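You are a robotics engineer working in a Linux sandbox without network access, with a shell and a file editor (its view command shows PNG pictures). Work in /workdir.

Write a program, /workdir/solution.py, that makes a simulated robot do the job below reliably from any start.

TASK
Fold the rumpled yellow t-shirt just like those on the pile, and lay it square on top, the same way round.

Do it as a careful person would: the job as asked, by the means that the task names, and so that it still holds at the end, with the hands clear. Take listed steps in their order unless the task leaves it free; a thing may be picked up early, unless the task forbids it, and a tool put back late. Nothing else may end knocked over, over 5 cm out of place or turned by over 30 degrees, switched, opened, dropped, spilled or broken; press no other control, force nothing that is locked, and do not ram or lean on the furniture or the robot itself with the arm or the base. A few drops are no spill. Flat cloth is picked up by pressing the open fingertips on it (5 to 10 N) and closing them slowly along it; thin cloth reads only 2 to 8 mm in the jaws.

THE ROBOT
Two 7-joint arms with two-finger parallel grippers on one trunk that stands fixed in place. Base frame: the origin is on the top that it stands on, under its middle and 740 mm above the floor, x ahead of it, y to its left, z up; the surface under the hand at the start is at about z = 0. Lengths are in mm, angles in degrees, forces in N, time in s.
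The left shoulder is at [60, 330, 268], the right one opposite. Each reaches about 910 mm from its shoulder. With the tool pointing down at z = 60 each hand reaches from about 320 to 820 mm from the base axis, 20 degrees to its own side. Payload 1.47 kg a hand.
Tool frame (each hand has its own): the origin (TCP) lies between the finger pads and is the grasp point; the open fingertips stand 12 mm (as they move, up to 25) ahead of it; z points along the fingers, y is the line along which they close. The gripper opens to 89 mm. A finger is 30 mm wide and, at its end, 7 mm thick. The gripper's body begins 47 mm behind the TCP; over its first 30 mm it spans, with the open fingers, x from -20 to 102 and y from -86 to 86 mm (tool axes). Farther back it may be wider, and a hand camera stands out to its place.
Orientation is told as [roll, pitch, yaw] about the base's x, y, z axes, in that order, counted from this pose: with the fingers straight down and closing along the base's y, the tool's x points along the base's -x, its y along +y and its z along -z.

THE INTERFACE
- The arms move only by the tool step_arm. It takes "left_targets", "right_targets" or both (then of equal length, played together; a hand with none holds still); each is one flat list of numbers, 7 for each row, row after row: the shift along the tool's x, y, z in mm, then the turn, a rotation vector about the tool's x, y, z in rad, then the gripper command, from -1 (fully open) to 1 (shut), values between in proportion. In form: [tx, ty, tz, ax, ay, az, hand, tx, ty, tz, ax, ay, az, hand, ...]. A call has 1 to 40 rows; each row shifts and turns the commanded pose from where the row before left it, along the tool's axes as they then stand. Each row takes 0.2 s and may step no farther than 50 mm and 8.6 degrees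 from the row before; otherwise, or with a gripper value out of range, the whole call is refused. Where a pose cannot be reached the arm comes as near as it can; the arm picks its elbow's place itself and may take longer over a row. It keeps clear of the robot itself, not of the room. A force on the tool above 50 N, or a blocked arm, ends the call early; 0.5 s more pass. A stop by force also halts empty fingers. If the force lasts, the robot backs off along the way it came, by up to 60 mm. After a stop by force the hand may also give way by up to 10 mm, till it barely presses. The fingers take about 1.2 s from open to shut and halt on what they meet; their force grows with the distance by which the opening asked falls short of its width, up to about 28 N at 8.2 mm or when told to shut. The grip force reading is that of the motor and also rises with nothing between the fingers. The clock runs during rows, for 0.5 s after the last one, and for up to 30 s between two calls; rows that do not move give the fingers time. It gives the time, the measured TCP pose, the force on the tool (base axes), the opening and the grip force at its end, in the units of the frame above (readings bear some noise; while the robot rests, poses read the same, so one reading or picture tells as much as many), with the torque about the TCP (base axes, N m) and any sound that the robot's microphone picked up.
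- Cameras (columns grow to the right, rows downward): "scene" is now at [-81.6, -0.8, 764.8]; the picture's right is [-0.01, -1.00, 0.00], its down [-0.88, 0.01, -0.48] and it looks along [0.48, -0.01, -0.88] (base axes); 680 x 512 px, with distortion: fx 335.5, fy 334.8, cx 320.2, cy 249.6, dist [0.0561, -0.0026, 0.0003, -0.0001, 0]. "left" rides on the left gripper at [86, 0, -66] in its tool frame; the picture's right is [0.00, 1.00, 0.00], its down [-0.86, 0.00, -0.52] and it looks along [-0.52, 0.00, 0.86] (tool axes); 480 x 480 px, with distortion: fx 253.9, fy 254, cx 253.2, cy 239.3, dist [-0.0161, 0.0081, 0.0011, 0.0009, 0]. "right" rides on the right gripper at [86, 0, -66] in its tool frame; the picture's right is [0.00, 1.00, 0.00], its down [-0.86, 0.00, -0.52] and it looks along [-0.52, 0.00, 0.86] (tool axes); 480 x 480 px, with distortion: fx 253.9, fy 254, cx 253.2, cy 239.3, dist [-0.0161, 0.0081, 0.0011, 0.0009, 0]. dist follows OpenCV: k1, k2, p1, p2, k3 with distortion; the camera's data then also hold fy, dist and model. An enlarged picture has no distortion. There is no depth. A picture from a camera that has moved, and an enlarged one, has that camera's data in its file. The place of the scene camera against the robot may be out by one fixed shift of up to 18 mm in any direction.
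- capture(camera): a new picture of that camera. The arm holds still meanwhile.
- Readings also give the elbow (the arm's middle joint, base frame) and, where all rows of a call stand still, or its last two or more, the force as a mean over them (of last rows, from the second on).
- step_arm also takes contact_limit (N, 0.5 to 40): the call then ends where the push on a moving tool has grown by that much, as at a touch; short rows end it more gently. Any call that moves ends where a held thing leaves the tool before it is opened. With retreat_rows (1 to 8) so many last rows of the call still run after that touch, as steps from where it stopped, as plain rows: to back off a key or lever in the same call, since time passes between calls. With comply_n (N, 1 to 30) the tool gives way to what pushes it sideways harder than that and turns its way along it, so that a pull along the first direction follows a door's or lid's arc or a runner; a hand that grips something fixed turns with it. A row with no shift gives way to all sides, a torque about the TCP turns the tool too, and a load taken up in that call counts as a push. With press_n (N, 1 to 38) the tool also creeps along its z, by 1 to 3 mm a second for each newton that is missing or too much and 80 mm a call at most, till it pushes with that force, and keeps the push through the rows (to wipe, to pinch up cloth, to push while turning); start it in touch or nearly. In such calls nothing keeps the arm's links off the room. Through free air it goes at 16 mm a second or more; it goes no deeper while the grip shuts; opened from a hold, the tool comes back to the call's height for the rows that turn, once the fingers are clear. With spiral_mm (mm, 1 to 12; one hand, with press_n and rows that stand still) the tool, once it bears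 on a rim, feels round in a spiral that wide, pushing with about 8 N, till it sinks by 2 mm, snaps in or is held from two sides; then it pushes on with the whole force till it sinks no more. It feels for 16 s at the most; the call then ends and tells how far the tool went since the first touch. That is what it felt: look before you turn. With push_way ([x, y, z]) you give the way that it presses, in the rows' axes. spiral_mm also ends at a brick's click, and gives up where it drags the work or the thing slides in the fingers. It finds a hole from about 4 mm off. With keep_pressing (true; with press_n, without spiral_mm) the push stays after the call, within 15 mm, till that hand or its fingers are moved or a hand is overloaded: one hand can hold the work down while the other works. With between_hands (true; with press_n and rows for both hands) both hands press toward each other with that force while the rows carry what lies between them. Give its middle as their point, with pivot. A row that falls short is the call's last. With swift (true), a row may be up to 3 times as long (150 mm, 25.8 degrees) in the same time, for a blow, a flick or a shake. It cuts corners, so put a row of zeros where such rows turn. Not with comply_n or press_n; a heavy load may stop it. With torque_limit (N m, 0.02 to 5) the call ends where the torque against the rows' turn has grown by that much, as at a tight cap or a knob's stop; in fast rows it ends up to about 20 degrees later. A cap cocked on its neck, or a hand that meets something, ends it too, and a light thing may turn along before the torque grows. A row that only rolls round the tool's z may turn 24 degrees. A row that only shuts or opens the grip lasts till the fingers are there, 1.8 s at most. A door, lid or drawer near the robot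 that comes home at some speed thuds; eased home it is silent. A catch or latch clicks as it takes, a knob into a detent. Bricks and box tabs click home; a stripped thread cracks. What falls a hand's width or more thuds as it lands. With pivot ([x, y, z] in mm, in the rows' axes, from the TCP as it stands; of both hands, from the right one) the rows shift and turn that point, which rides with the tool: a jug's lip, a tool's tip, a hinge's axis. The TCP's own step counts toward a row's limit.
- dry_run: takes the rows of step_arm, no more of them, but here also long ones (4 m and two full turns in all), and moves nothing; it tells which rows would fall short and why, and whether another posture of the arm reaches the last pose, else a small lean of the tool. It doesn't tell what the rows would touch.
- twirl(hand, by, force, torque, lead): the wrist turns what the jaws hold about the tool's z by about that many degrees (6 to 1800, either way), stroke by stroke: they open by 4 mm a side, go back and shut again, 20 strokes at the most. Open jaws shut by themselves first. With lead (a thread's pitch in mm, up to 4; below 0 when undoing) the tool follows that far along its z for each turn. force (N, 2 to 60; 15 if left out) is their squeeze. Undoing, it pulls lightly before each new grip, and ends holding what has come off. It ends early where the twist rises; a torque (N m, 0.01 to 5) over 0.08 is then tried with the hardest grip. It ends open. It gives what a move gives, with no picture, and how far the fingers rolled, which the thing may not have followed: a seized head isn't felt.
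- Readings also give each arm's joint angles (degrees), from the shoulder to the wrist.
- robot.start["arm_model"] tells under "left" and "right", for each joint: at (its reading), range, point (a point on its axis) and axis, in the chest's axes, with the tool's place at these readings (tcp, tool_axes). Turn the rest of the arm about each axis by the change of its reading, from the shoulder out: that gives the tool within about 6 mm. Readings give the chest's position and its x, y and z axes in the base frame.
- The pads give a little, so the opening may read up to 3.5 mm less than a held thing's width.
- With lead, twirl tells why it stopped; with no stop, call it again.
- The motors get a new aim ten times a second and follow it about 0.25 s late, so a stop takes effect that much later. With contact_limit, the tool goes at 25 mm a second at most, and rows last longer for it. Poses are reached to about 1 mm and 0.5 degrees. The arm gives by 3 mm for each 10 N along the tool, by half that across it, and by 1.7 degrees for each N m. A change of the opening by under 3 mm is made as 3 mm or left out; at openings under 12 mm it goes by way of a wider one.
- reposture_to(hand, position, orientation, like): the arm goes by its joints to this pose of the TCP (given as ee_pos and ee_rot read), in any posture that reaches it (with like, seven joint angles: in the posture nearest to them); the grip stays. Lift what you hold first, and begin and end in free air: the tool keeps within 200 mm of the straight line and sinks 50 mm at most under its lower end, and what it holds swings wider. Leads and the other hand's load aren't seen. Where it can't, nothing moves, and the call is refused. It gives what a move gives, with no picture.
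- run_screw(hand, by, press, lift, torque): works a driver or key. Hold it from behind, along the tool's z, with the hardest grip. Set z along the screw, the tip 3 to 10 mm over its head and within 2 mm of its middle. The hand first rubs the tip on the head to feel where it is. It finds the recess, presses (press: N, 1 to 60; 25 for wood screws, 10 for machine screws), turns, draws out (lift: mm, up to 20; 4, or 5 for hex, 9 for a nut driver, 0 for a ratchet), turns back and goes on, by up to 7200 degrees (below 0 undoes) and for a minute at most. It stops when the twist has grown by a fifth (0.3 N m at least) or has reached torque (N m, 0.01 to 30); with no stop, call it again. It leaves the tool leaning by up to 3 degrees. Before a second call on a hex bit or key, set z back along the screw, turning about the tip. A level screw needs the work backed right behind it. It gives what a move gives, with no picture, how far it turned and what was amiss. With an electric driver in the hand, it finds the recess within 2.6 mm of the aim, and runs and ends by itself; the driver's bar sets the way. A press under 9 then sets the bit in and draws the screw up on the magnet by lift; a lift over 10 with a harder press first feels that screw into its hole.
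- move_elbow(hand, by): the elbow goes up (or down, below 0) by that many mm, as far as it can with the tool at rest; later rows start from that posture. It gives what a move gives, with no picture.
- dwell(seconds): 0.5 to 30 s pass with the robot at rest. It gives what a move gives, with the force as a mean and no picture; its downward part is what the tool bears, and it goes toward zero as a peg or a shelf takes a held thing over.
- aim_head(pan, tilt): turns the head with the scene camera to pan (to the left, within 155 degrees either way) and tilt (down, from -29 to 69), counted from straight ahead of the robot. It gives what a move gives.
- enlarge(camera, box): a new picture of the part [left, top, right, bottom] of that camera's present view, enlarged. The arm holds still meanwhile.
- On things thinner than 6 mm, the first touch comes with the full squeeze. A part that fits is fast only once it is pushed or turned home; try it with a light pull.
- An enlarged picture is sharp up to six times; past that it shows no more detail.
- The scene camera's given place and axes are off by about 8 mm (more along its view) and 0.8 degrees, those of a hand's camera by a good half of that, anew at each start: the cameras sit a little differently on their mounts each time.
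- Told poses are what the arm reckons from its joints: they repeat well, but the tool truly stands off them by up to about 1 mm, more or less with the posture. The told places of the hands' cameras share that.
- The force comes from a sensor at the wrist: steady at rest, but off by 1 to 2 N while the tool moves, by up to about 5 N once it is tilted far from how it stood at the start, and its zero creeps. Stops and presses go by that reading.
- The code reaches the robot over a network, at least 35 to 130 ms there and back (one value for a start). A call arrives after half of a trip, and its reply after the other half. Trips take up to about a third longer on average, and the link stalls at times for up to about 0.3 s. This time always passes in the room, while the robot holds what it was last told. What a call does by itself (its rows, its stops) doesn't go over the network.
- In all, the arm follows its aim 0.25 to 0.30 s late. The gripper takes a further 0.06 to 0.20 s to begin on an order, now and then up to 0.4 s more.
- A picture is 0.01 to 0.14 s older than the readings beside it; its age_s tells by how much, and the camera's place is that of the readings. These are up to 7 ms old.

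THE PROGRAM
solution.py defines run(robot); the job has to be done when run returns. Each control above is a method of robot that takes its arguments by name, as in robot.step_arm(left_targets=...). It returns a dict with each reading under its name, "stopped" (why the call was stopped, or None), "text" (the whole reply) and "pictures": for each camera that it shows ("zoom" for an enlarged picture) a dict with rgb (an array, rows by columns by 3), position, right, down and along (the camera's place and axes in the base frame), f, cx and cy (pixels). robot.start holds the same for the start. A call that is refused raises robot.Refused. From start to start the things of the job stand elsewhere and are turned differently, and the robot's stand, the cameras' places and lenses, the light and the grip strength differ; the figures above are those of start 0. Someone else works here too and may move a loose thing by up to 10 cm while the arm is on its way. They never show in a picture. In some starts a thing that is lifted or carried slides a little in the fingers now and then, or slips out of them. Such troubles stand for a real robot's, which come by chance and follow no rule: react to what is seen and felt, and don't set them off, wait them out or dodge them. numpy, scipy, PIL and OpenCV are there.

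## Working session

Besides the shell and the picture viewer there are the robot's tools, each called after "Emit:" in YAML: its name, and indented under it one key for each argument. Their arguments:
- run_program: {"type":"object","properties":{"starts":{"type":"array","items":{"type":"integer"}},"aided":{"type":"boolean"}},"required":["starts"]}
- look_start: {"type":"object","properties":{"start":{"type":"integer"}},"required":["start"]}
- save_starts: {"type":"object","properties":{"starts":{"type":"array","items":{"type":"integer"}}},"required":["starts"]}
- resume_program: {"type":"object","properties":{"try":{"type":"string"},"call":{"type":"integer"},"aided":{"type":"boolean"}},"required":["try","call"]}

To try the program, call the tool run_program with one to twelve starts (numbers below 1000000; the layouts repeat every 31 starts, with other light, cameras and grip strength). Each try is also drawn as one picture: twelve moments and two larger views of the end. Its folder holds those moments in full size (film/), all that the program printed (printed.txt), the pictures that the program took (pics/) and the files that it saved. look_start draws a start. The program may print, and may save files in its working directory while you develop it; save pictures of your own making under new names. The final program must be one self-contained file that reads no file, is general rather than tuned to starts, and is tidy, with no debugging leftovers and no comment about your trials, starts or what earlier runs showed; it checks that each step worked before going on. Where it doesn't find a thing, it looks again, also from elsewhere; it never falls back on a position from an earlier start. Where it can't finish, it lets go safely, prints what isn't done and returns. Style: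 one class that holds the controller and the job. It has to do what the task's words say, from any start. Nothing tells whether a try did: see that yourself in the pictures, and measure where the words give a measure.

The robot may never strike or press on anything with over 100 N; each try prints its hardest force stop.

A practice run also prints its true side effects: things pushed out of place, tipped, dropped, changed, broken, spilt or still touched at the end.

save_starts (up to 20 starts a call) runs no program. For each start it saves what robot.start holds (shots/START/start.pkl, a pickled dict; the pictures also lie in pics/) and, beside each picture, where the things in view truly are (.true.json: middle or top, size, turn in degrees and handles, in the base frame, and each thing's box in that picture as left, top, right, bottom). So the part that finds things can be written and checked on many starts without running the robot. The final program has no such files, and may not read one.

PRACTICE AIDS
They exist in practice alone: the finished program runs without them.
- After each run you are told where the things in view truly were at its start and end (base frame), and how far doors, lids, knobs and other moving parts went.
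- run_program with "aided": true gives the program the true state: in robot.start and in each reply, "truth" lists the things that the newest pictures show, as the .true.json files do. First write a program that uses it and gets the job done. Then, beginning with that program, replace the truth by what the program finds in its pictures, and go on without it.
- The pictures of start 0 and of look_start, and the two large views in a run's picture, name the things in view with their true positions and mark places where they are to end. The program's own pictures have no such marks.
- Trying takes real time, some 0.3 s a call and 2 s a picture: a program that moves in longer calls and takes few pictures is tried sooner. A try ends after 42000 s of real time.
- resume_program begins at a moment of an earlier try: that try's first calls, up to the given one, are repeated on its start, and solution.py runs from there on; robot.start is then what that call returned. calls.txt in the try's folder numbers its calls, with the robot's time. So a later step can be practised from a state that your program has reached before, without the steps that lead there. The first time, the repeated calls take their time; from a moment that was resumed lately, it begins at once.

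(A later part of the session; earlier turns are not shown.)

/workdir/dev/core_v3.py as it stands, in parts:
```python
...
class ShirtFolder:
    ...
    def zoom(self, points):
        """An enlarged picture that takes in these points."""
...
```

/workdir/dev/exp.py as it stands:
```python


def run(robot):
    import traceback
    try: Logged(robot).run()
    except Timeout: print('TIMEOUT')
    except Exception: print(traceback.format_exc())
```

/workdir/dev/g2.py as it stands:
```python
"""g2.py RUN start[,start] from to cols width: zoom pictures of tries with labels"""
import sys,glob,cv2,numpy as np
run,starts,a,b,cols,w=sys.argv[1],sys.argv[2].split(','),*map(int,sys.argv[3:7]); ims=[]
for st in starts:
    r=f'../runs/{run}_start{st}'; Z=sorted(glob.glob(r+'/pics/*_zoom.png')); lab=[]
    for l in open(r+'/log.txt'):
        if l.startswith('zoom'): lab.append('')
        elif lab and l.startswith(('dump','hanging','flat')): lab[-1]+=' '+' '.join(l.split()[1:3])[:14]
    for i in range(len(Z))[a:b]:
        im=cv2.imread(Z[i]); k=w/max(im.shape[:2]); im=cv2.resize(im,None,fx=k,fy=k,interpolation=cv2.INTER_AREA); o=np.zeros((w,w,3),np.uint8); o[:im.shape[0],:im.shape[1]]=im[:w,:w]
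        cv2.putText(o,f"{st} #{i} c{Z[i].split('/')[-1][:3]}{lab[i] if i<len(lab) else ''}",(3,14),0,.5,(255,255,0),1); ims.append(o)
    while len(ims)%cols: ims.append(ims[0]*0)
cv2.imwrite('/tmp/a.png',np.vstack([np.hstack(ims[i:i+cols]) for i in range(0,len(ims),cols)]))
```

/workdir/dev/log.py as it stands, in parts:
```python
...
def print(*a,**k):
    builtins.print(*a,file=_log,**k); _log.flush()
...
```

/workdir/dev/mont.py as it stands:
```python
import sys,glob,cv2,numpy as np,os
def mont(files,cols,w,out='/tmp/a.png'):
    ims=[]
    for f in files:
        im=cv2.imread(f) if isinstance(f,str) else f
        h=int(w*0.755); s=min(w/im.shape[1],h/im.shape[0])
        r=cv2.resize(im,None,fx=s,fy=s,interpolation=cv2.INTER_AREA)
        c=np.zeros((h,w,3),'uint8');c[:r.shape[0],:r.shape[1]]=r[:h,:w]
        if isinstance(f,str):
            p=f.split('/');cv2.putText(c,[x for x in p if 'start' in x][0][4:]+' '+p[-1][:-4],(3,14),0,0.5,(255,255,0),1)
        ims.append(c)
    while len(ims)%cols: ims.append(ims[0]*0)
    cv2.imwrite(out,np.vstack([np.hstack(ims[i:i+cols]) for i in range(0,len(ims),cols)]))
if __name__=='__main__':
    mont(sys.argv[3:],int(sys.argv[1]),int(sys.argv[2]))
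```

View /tmp/a.png

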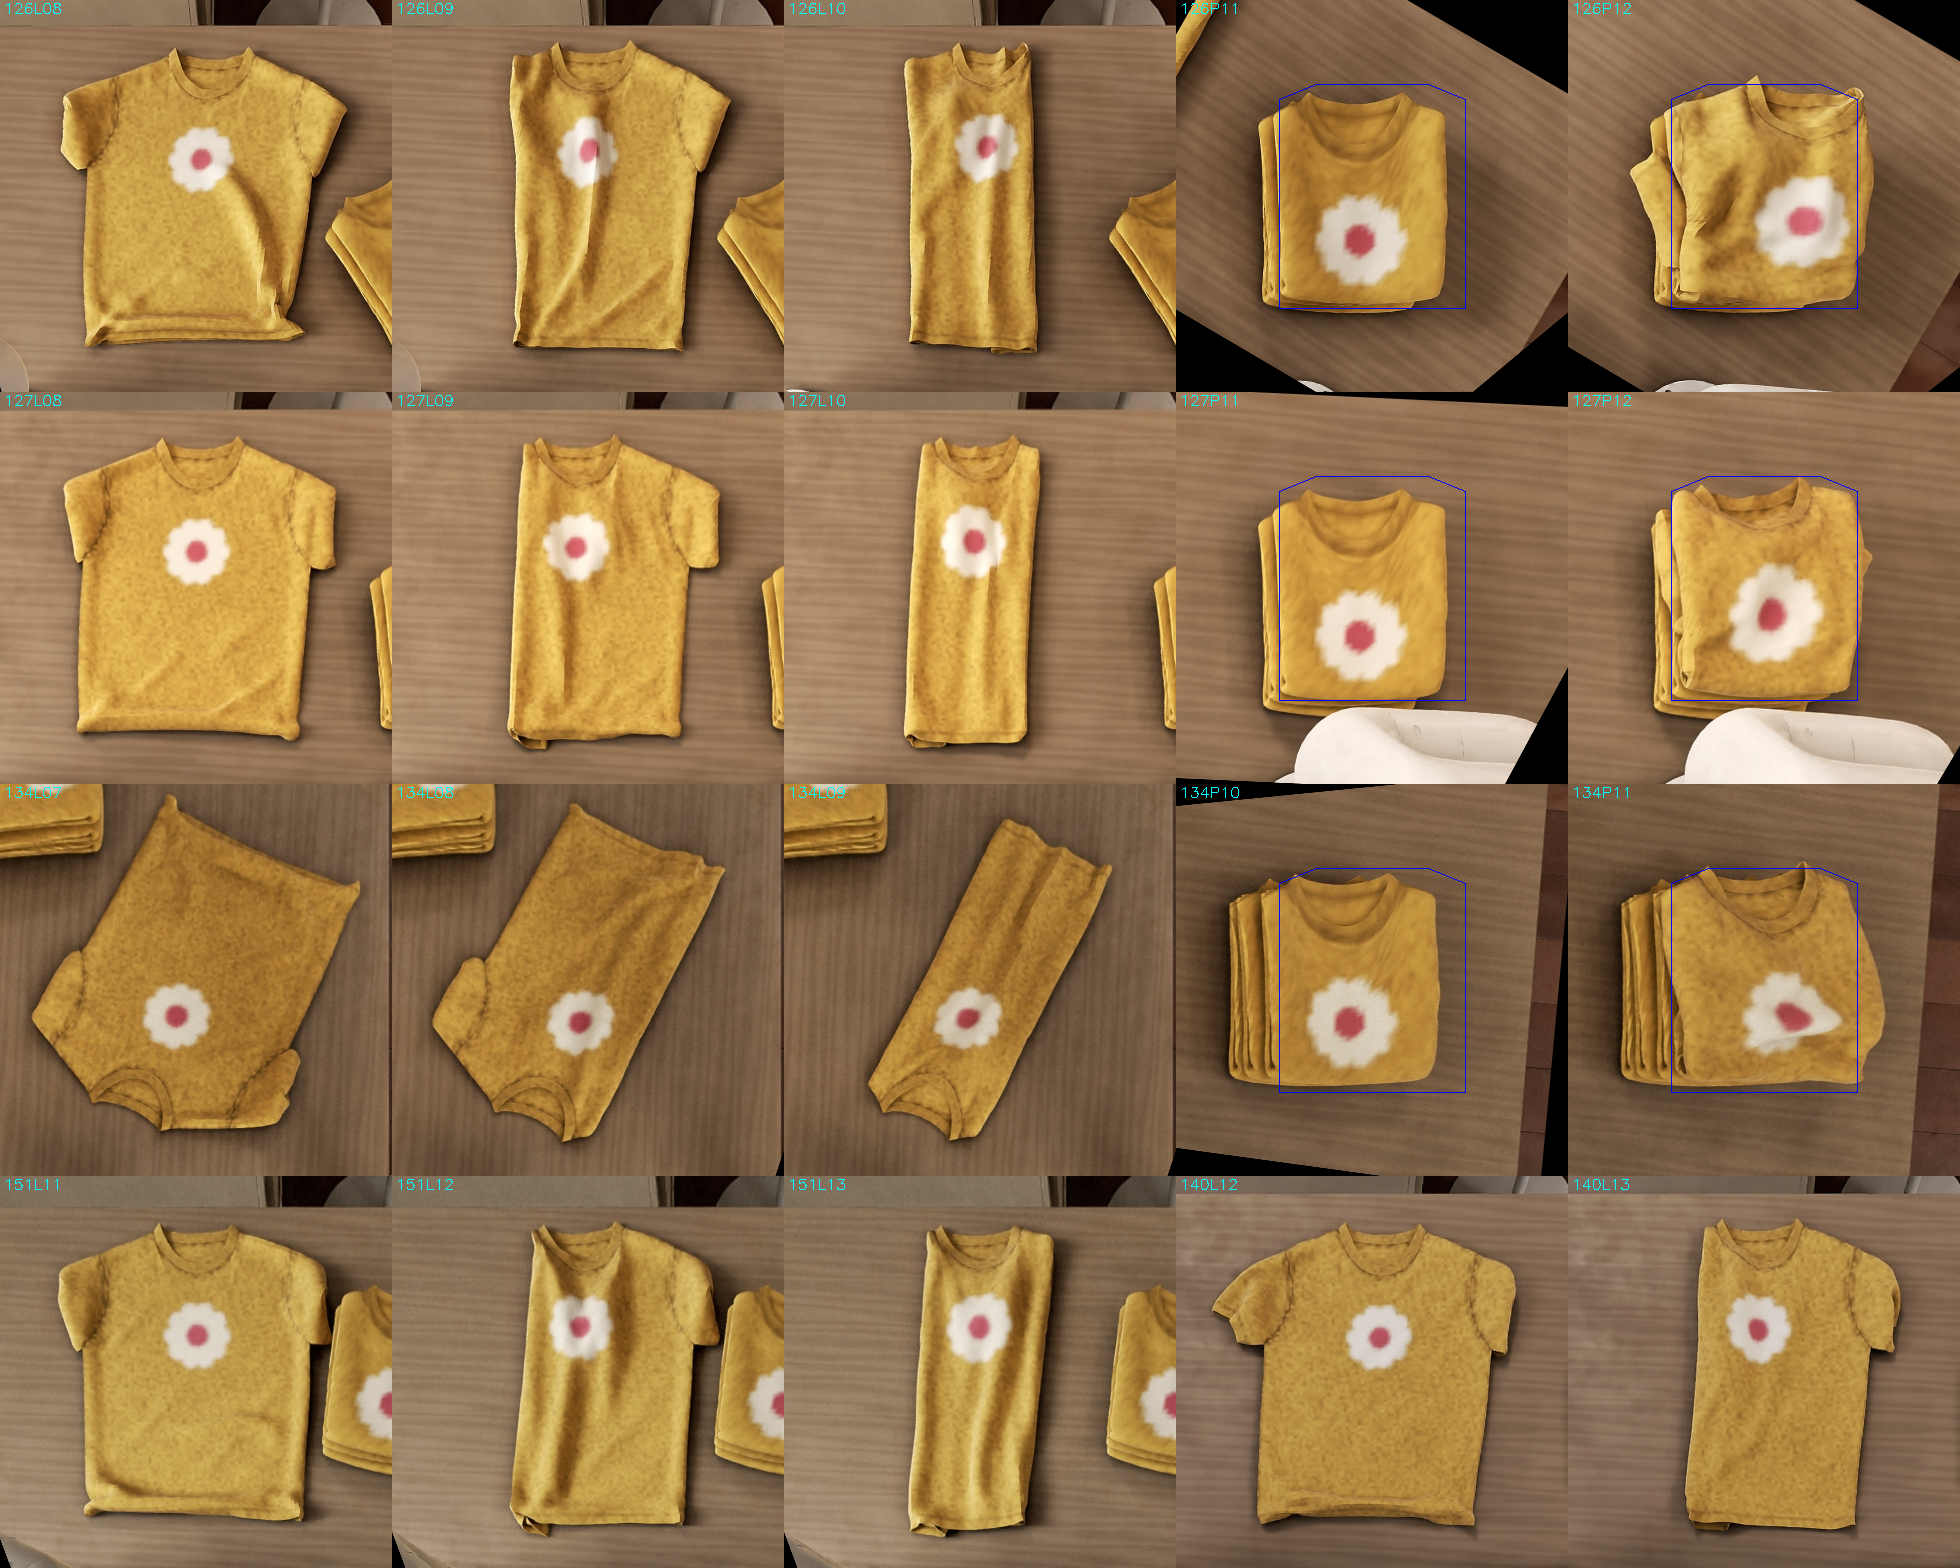

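```bash
cd /workdir/dev; python3 - <<'E'
import glob
from mont import mont
F=[]
for s in (126,127,134):
    f=sorted(glob.glob(f'/workdir/runs/016_start{s}/pics/*zoom.png')); F+=f[-2:]
    print(s,sorted(glob.glob(f'/workdir/runs/016_start{s}/film/*')))
mont(F,2,800)
E
ls ../runs/01[0-3]*/; grep -h "^tuck\|^edge -\?1 " -A1 ../runs/016_start{126,127,134,140,151}/log.txt | grep -v "^t=\|^--" | cut -c1-200; grep -n "SIDE_CREASE =\|CREASE_ENDS =\|CROSS" core_v3.py
```

```text
126 ['/workdir/runs/016_start126/film/00_0s.png', '/workdir/runs/016_start126/film/01_14s.png', '/workdir/runs/016_start126/film/02_20s.png', '/workdir/runs/016_start126/film/03_41s.png', '/workdir/runs/016_start126/film/04_59s.png', '/workdir/runs/016_start126/film/05_81s.png', '/workdir/runs/016_start126/film/06_98s.png', '/workdir/runs/016_start126/film/07_115s.png', '/workdir/runs/016_start126/film/08_141s.png', '/workdir/runs/016_start126/film/09_183s.png', '/workdir/runs/016_start126/film/10_205s.png', '/workdir/runs/016_start126/film/11_232s.png']
127 ['/workdir/runs/016_start127/film/00_0s.png', '/workdir/runs/016_start127/film/01_14s.png', '/workdir/runs/016_start127/film/02_20s.png', '/workdir/runs/016_start127/film/03_35s.png', '/workdir/runs/016_start127/film/04_55s.png', '/workdir/runs/016_start127/film/05_79s.png', '/workdir/runs/016_start127/film/06_91s.png', '/workdir/runs/016_start127/film/07_115s.png', '/workdir/runs/016_start127/film/08_141s.png', '/workdir/runs/016_start127/film/09_172s.png', '/workdir/runs/016_start127/film/10_204s.png', '/workdir/runs/016_start127/film/11_229s.png']
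134 ['/workdir/runs/016_start134/film/00_0s.png', '/workdir/runs/016_start134/film/01_14s.png', '/workdir/runs/016_start134/film/02_18s.png', '/workdir/runs/016_start134/film/03_28s.png', '/workdir/runs/016_start134/film/04_49s.png', '/workdir/runs/016_start134/film/05_72s.png', '/workdir/runs/016_start134/film/06_84s.png', '/workdir/runs/016_start134/film/07_105s.png', '/workdir/runs/016_start134/film/08_129s.png', '/workdir/runs/016_start134/film/09_156s.png', '/workdir/runs/016_start134/film/10_173s.png', '/workdir/runs/016_start134/film/11_203s.png']
../runs/010_start30/:
calls.txt
film
film.png
log.txt
pics
printed.txt
solution.py

../runs/011_start30/:
L01.pkl
L02.pkl
calls.txt
film
film.png
log.txt
pics
printed.txt
solution.py

../runs/012_start30/:
L01.pkl
L02.pkl
L03.pkl
calls.txt
film
film.png
log.txt
pics
printed.txt
solution.py

../runs/013_start30/:
L01.pkl
L02.pkl
L03.pkl
calls.txt
film
film.png
log.txt
pics
printed.txt
solution.py
tuck 1 22
edge 1 [101. 105. 102. 100. 100. 100. 101. 103. 103. 103. 100. 100. 100. 102.
 103. 107. 109. 107. 104.] [100. 105.]
tuck -1 30
edge 1 [ 99.  99.  98.  98.  98. 100.  99.  99.  97.  97.  96.  96.  94.  96.
  98.  99. 101. 101. 102.] [98. 99.]
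edge -1 [-84. -82. -81. -81. -81. -79. -80. -80. -80. -78. -79. -79. -79. -79.
 -80. -80. -80. -76. -79.] [-82. -78.]
tuck 1 23
edge 1 [101. 102. 104. 103. 104. 105. 104. 106. 105. 106. 105. 105. 106. 107.
 106. 107. 105. 106. 105.] [103. 107.]
tuck -1 37
edge 1 [ 95.  96.  98.  99. 100.  99. 100. 100. 101. 100.  99.  99. 100.  99.
 100.  99.  99.  98.  97.] [98. 99.]
edge -1 [-78. -77. -76. -75. -75. -74. -73. -74. -74. -73. -74. -73. -74. -74.
 -73. -75. -77. -75. -74.] [-76. -74.]
tuck 1 46
edge 1 [107. 108. 109. 108. 108. 108. 108. 107. 108. 108. 107. 108. 107. 108.
 109. 110. 109. 108. 108.] [108. 108.]
tuck -1 21
edge 1 [102. 104. 105. 104. 105. 104. 102. 101. 102. 101. 102. 102. 100. 101.
 102. 103. 103. 102. 100.] [104. 101.]
edge -1 [-75. -75. -75. -75. -74. -74. -74. -72. -71. -70. -71. -72. -71. -72.
 -72. -74. -74. -75. -74.] [-74. -72.]
tuck 1 25
edge 1 [107. 108. 107. 106. 105. 105. 104. 103. 102. 103. 102. 101. 103. 104.
 105. 106. 107. 104. 103.] [106. 103.]
tuck -1 73
tuck 1 267
edge 1 [107. 107. 106. 104. 103.  99.  98.  96.  95.  93.  92.  92.  91.  90.
  88.  87.  85.  86.  84.] [108.  83.]
tuck -1 22
edge 1 [99. 97. 96. 94. 93. 91. 92. 92. 91. 90. 90. 88. 89. 88. 86. 85. 85. 82.
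 82.] [98. 83.]
edge -1 [-70. -72. -75. -79. -80. -82. -83. -85. -86. -88. -89. -91. -92. -94.
 -95. -96. -98. -99. -99.] [ -71. -101.]
35:SIDE_CREASE = 86.0          # from the middle line to where a side is pinched
36:CREASE_ENDS = (14.0, 392.0)
37:CROSS_CREASE = 232.0        # from the collar's tips to the last crease
38:CROSS_GRIP = 38.0           # how far inside the folded sides that crease is pinched
```

View /tmp/a.png

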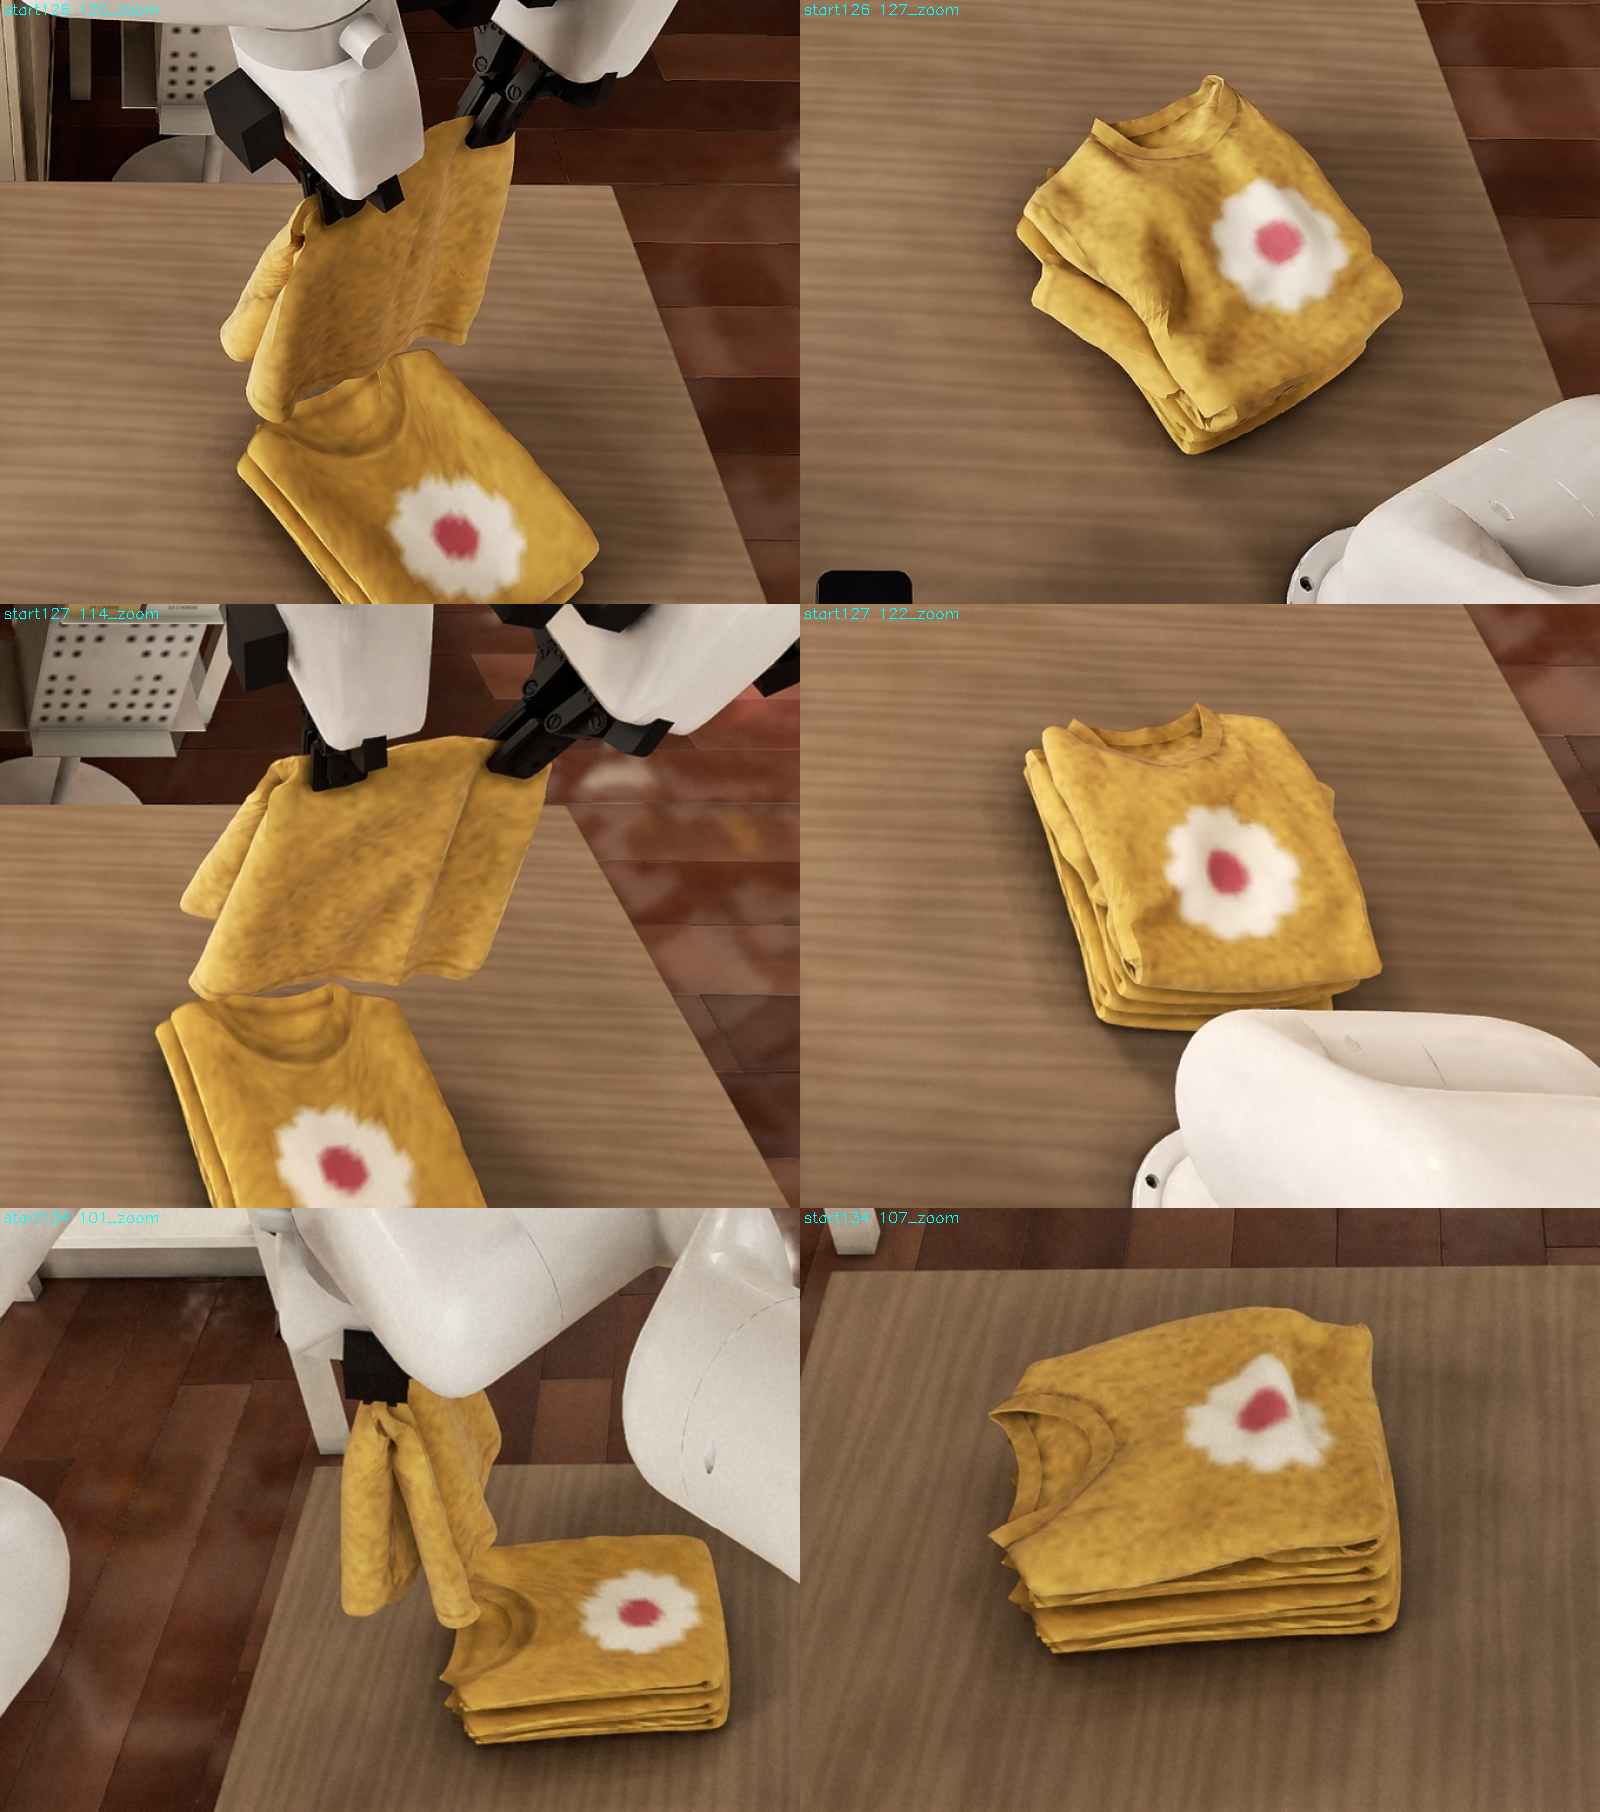

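```bash
cd /workdir/dev; sed -i 's/o=np.zeros((w,w,3),np.uint8); o\[:im.shape\[0\],:im.shape\[1\]\]=im\[:w,:w\]/h=int(w*.76); o=np.zeros((h,w,3),np.uint8); im=im[:h,:w]; o[:im.shape[0],:im.shape[1]]=im/' g2.py; python3 g2.py 017 186,187,196,200 4 20 8 250; grep -n "STOP" ../runs/017_start*/log.txt | grep -v contact_limit | cut -c1-200; grep -h -B4 -A3 "STOP" ../runs/017_start187/log.txt | grep -A3 -B4 "force on" | cut -c1-200
```

```text
../runs/017_start186/log.txt:179:t=175.7 {'swift': True} rows=9 STOP stopped in row 5 (left hand): the held thing left the tool; the commanded pose is now the 
../runs/017_start187/log.txt:131:t=113.9 {'swift': True} rows=9 STOP stopped in row 9 (right hand): the force on the tool passed its limit at 50 N (the reading
     l [344, 26, 30, -83, 0, 0, 0] at [345.0, 24.1, 26.1] miss 4.2 F [-1.2, 0.3, 8.2] w 4.8 16.9 q [32, 13, 15, 140, -6, 27, -32]
t=42.7 {'swift': True} rows=10 
     l [445, 196, 520, -110, 0, 0, 0] at [445.3, 192.1, 518.5] miss 3.9 F [0.2, -0.1, -0.5] w 4.4 16.7 q [20, -1, 0, 68, 0, 113, -90]
     r [323, -140, 520, -110, 0, 0, 0] at [322.5, -141.6, 520.0] miss 1.1 F [0.1, 0.1, -0.2] w 4.8 26.5 q [-16, -23, 33, 84, 13, 115, 130]
t=46.4 {'contact_limit': 3} rows=22 STOP stopped in row 16 (left hand): the force on the tool changed by as much as was asked; the 
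     l [481, 295, 520, -110, 0, 0, 0] at [468.3, 255.0, 519.6] miss 42.5 F [-0.7, -2.3, -0.5] w 4.4 16.5 q [16, 1, -5, 66, 0, 114, -100]
     r [286, -240, 520, -110, 0, 0, 0] at [300.9, -201.5, 519.9] miss 41.3 F [0.7, 2.3, -0.2] w 4.4 26.6 q [-15, -30, 23, 91, 12, 117, 121]
zoom
--
     r [361, -152, 30, -65, 0, 0, 0] at [364.1, -150.3, 27.5] miss 4.2 F [1.1, 1.2, 6.9] w 7.0 3.1 q [31, 3, 0, 154, 0, 23, 96]
t=68.8 {'swift': True} rows=9 
     l [428, 150, 520, 70, 0, 0, 0] at [429.3, 147.6, 516.0] miss 4.7 F [0.3, -0.3, -0.4] w 3.3 21.7 q [10, 0, 16, 68, 0, 113, 96]
     r [339, -95, 520, -110, 0, 0, 0] at [339.8, -95.9, 515.7] miss 4.5 F [-0.1, 0.2, -0.2] w 4.8 26.9 q [26, -10, 11, 79, 2, 112, 147]
t=70.7 {'contact_limit': 3} rows=32 STOP stopped in row 6 (right hand): the force on the tool changed by as much as was asked; the 
     l [481, 295, 520, 70, 0, 0, 0] at [436.1, 165.1, 516.7] miss 138.0 F [-0.6, -2.6, -0.3] w 3.3 21.4 q [9, 0, 15, 68, 0, 113, 94]
     r [286, -240, 520, -110, 0, 0, 0] at [332.5, -114.4, 516.3] miss 134.0 F [0.7, 2.5, -0.2] w 4.8 27.1 q [25, -14, 10, 82, 3, 112, 146]
zoom
--
     r [509, -12, 30, -45, 0, 0, 0] at [510.1, -10.3, 28.3] miss 2.7 F [-2.2, -1.0, 8.4] w 4.1 18.8 q [50, 32, -15, 109, 13, 40, 71]
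t=95.4 {'swift': True} rows=14 
     l [426, 144, 520, -110, 0, 0, 0] at [428.1, 144.5, 517.0] miss 3.5 F [-0.2, -0.5, -0.4] w 4.4 27.2 q [21, -1, 5, 68, 0, 113, -84]
     r [342, -89, 520, -109, 0, 0, 0] at [342.0, -86.3, 517.1] miss 3.8 F [-0.1, 0.0, -0.1] w 3.7 19.5 q [48, -8, -6, 76, -1, 112, 151]
t=97.2 {'contact_limit': 3} rows=33 STOP stopped in row 6 (right hand): the force on the tool changed by as much as was asked; the 
     l [481, 295, 520, -110, 0, 0, 0] at [432.5, 158.6, 517.1] miss 145.3 F [-1.0, -3.1, -0.3] w 4.4 26.7 q [20, -1, 4, 69, 0, 112, -86]
     r [286, -240, 520, -110, 0, 0, 0] at [337.0, -101.6, 517.1] miss 147.6 F [0.9, 3.2, -0.2] w 3.7 19.4 q [48, -11, -7, 79, -2, 112, 151]
zoom
--
zoom
dump L06
flat [562. 100. 222.] 0.66 0.987 0.0
take {'left': [199.0, 28.0, 30.0, -48.0, -0.0, 0.0, 50.0], 'right': [407.0, -243.0, 31.0, -48.0, 0.0, -0.0, 50.0]} 138
t=113.9 {'swift': True} rows=9 STOP stopped in row 9 (right hand): the force on the tool passed its limit at 50 N (the reading
     l [199, 28, 30, -48, 0, 0, 50] at [199.7, 31.8, 64.0] miss 33.7 F [0.3, 0.0, -0.3] w 50.7 0.0 q [18, -11, 49, 156, 15, 33, 6]
     r [407, -243, 31, -48, 0, 0, 50] at [407.0, -241.2, 65.8] miss 35.3 F [-0.2, -0.9, 2.4] w 48.5 0.1 q [-5, -3, 20, 151, 2, 32, 60]
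   TEXT left joints allow a turn about the tool's z of: [190.0, -200.0] | right joints allow a turn about the tool's z of: [110.0, -230.0] | stops so far: 1, the hardest at 50 N | stopped in row 9 (ri
--
     r [324, -31, 30, 112, 0, 0, 0] at [326.7, -30.0, 27.8] miss 3.7 F [0.9, 1.0, 6.8] w 4.1 26.4 q [35, 10, 12, 144, -5, 26, -60]
t=140.6 {'swift': True} rows=9 
     l [453, 219, 520, -110, 0, 0, 0] at [453.3, 218.2, 519.1] miss 1.0 F [-0.1, -0.5, -0.5] w 3.7 27.2 q [23, -1, -8, 68, 0, 113, -94]
     r [314, -163, 520, 70, 0, 0, 0] at [315.2, -160.4, 516.8] miss 4.5 F [0.0, 0.4, -0.2] w 4.1 26.7 q [24, -21, 7, 88, 2, 113, -39]
t=144.3 {'contact_limit': 3} rows=17 STOP stopped in row 15 (left hand): the force on the tool changed by as much as was asked; the 
     l [481, 295, 520, -110, 0, 0, 0] at [475.2, 276.5, 519.1] miss 19.9 F [-0.8, -2.5, -0.3] w 3.7 26.8 q [19, 2, -12, 65, 1, 114, -103]
     r [286, -240, 520, 70, 0, 0, 0] at [293.2, -221.9, 519.5] miss 19.5 F [0.9, 2.4, -0.3] w 4.1 27.4 q [22, -29, 1, 94, 1, 115, -46]
zoom
--
     l [327, 121, 30, -109, 0, 0, 0] at [328.7, 119.1, 26.6] miss 4.4 F [0.0, 1.2, 8.9] w 4.4 27.2 q [36, 2, 2, 156, 0, 22, -72]
t=188.5 {'swift': True} rows=9 
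     l [458, 231, 520, -110, 0, 0, 0] at [456.8, 230.5, 515.7] miss 4.4 F [-0.4, -0.7, 0.0] w 4.4 26.7 q [27, -1, -12, 69, -1, 112, -95]
     r [310, -175, 520, 77, 0, 0, 0] at [311.1, -173.8, 520.2] miss 1.8 F [-0.1, -0.1, 0.0] w 4.1 22.3 q [38, -22, -4, 89, -2, 114, -43]
t=191.9 {'contact_limit': 3} rows=14 STOP stopped in row 14 (right hand): the force on the tool changed by as much as was asked; the
     l [481, 295, 520, -110, 0, 0, 0] at [478.4, 283.3, 518.7] miss 12.5 F [-1.2, -2.6, 0.2] w 4.4 27.2 q [22, 2, -16, 65, 1, 114, -104]
     r [286, -240, 520, 77, 0, 0, 0] at [291.2, -228.1, 520.1] miss 13.0 F [0.9, 2.7, -0.3] w 4.1 22.3 q [39, -30, -8, 94, -4, 116, -47]
zoom
```

View /tmp/a.png

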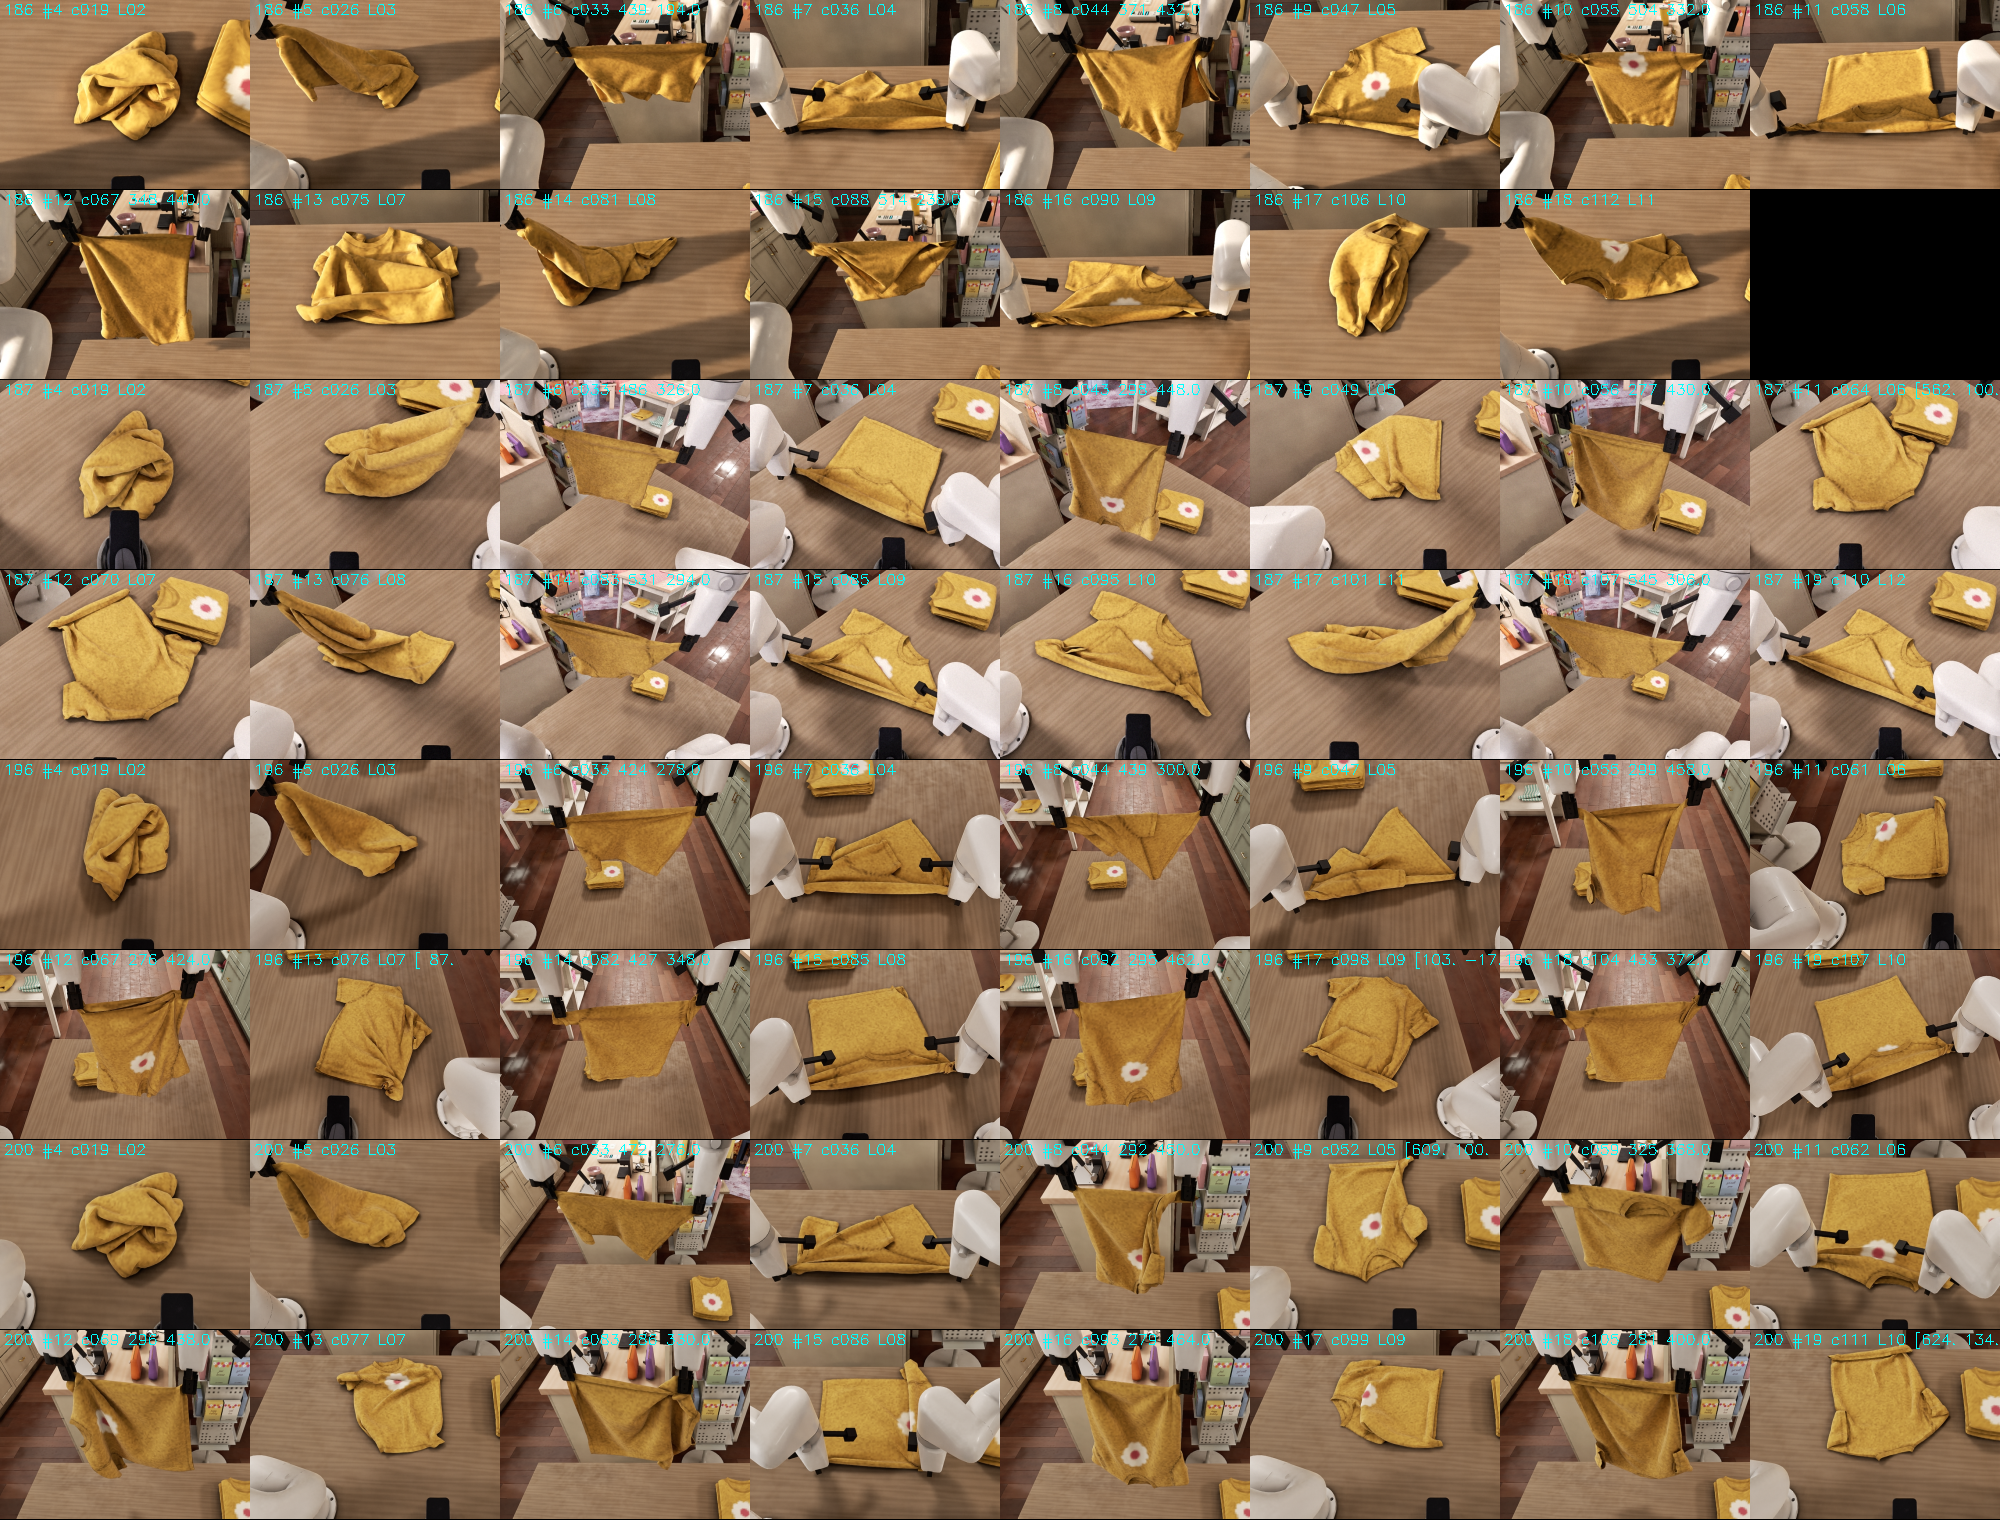

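```bash
cd /workdir/dev; ls -la; wc -l core*.py job*.py log.py exp.py
```

```text
total 660
drwxr-xr-x 2 agent agent   4096 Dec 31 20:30 .
drwxr-xr-x 7 agent agent   4096 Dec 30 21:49 ..
-rw-r--r-- 1 agent agent   2957 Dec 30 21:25 base.py
-rw-r--r-- 1 agent agent    505 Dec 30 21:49 col.py
-rw-r--r-- 1 agent agent  32137 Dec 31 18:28 core.py
-rw-r--r-- 1 agent agent  27893 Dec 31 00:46 core_v1.py
-rw-r--r-- 1 agent agent  30554 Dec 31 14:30 core_v2.py
-rw-r--r-- 1 agent agent  32377 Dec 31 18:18 core_v3.py
-rw-r--r-- 1 agent agent  32137 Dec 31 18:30 core_v4.py
-rw-r--r-- 1 agent agent    367 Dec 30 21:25 e1.py
-rw-r--r-- 1 agent agent   2258 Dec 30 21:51 e2.py
-rw-r--r-- 1 agent agent   1688 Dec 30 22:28 e3.py
-rw-r--r-- 1 agent agent   5069 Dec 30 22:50 e4.py
-rw-r--r-- 1 agent agent    189 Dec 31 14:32 ed.py
-rw-r--r-- 1 agent agent    157 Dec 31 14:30 exp.py
-rw-r--r-- 1 agent agent    882 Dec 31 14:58 fit2.py
-rw-r--r-- 1 agent agent   1155 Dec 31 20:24 g1.py
-rw-r--r-- 1 agent agent   1008 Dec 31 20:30 g2.py
-rw-r--r-- 1 agent agent    927 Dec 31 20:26 g3.py
-rw-r--r-- 1 agent agent    849 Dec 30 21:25 geo.py
-rw-r--r-- 1 agent agent    715 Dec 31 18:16 h1.py
-rw-r--r-- 1 agent agent   1816 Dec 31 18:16 h2.py
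-rw-r--r-- 1 agent agent   1260 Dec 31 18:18 h3.py
-rw-r--r-- 1 agent agent    862 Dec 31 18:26 h4.py
-rw-r--r-- 1 agent agent   1204 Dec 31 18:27 h5.py
-rw-r--r-- 1 agent agent    272 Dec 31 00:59 half.npy
-rw-r--r-- 1 agent agent  39323 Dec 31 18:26 job.py
-rw-r--r-- 1 agent agent  30291 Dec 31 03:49 job_v1.py
-rw-r--r-- 1 agent agent  36156 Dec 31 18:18 job_v3.py
-rw-r--r-- 1 agent agent  39323 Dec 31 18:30 job_v4.py
-rw-r--r-- 1 agent agent   3735 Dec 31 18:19 k1.py
-rw-r--r-- 1 agent agent   1946 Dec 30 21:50 kin.py
-rw-r--r-- 1 agent agent   7082 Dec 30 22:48 layouts.pkl
-rw-r--r-- 1 agent agent    778 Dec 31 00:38 ld.py
-rw-r--r-- 1 agent agent   1908 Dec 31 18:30 log.py
-rw-r--r-- 1 agent agent   1192 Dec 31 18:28 m2.py
-rw-r--r-- 1 agent agent    634 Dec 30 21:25 maps.py
-rw-r--r-- 1 agent agent   1235 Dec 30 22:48 mklay.py
-rw-r--r-- 1 agent agent   1888 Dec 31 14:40 mkprobe.py
-rw-r--r-- 1 agent agent   1853 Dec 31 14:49 mkprobe2.py
-rw-r--r-- 1 agent agent   1162 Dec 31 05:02 mkres.py
-rw-r--r-- 1 agent agent  12085 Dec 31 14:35 mock.py
-rw-r--r-- 1 agent agent   1633 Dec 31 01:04 mock2.py
-rw-r--r-- 1 agent agent    705 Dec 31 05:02 mockres.py
-rw-r--r-- 1 agent agent    753 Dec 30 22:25 mont.py
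-rw-r--r-- 1 agent agent   1727 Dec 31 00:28 p1.py
-rw-r--r-- 1 agent agent    378 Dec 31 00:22 pics.py
-rw-r--r-- 1 agent agent 146781 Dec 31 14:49 probe2.pkl
-rw-r--r-- 1 agent agent    384 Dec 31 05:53 show.py
-rw-r--r-- 1 agent agent   1141 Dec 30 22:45 t1.py
-rw-r--r-- 1 agent agent    953 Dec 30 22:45 t2.py
-rw-r--r-- 1 agent agent    939 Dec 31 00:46 t3.py
-rw-r--r-- 1 agent agent   2210 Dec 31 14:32 t4.py
-rw-r--r-- 1 agent agent   1241 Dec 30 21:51 vis.py
-rw-r--r-- 1 agent agent   1848 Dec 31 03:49 x1.py
-rw-r--r-- 1 agent agent   4825 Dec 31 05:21 x2.py
-rw-r--r-- 1 agent agent   3171 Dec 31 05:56 x3.py
   616 core.py
   529 core_v1.py
   581 core_v2.py
   618 core_v3.py
   616 core_v4.py
   685 job.py
   535 job_v1.py
   639 job_v3.py
   685 job_v4.py
    32 log.py
     7 exp.py
  5543 total
```

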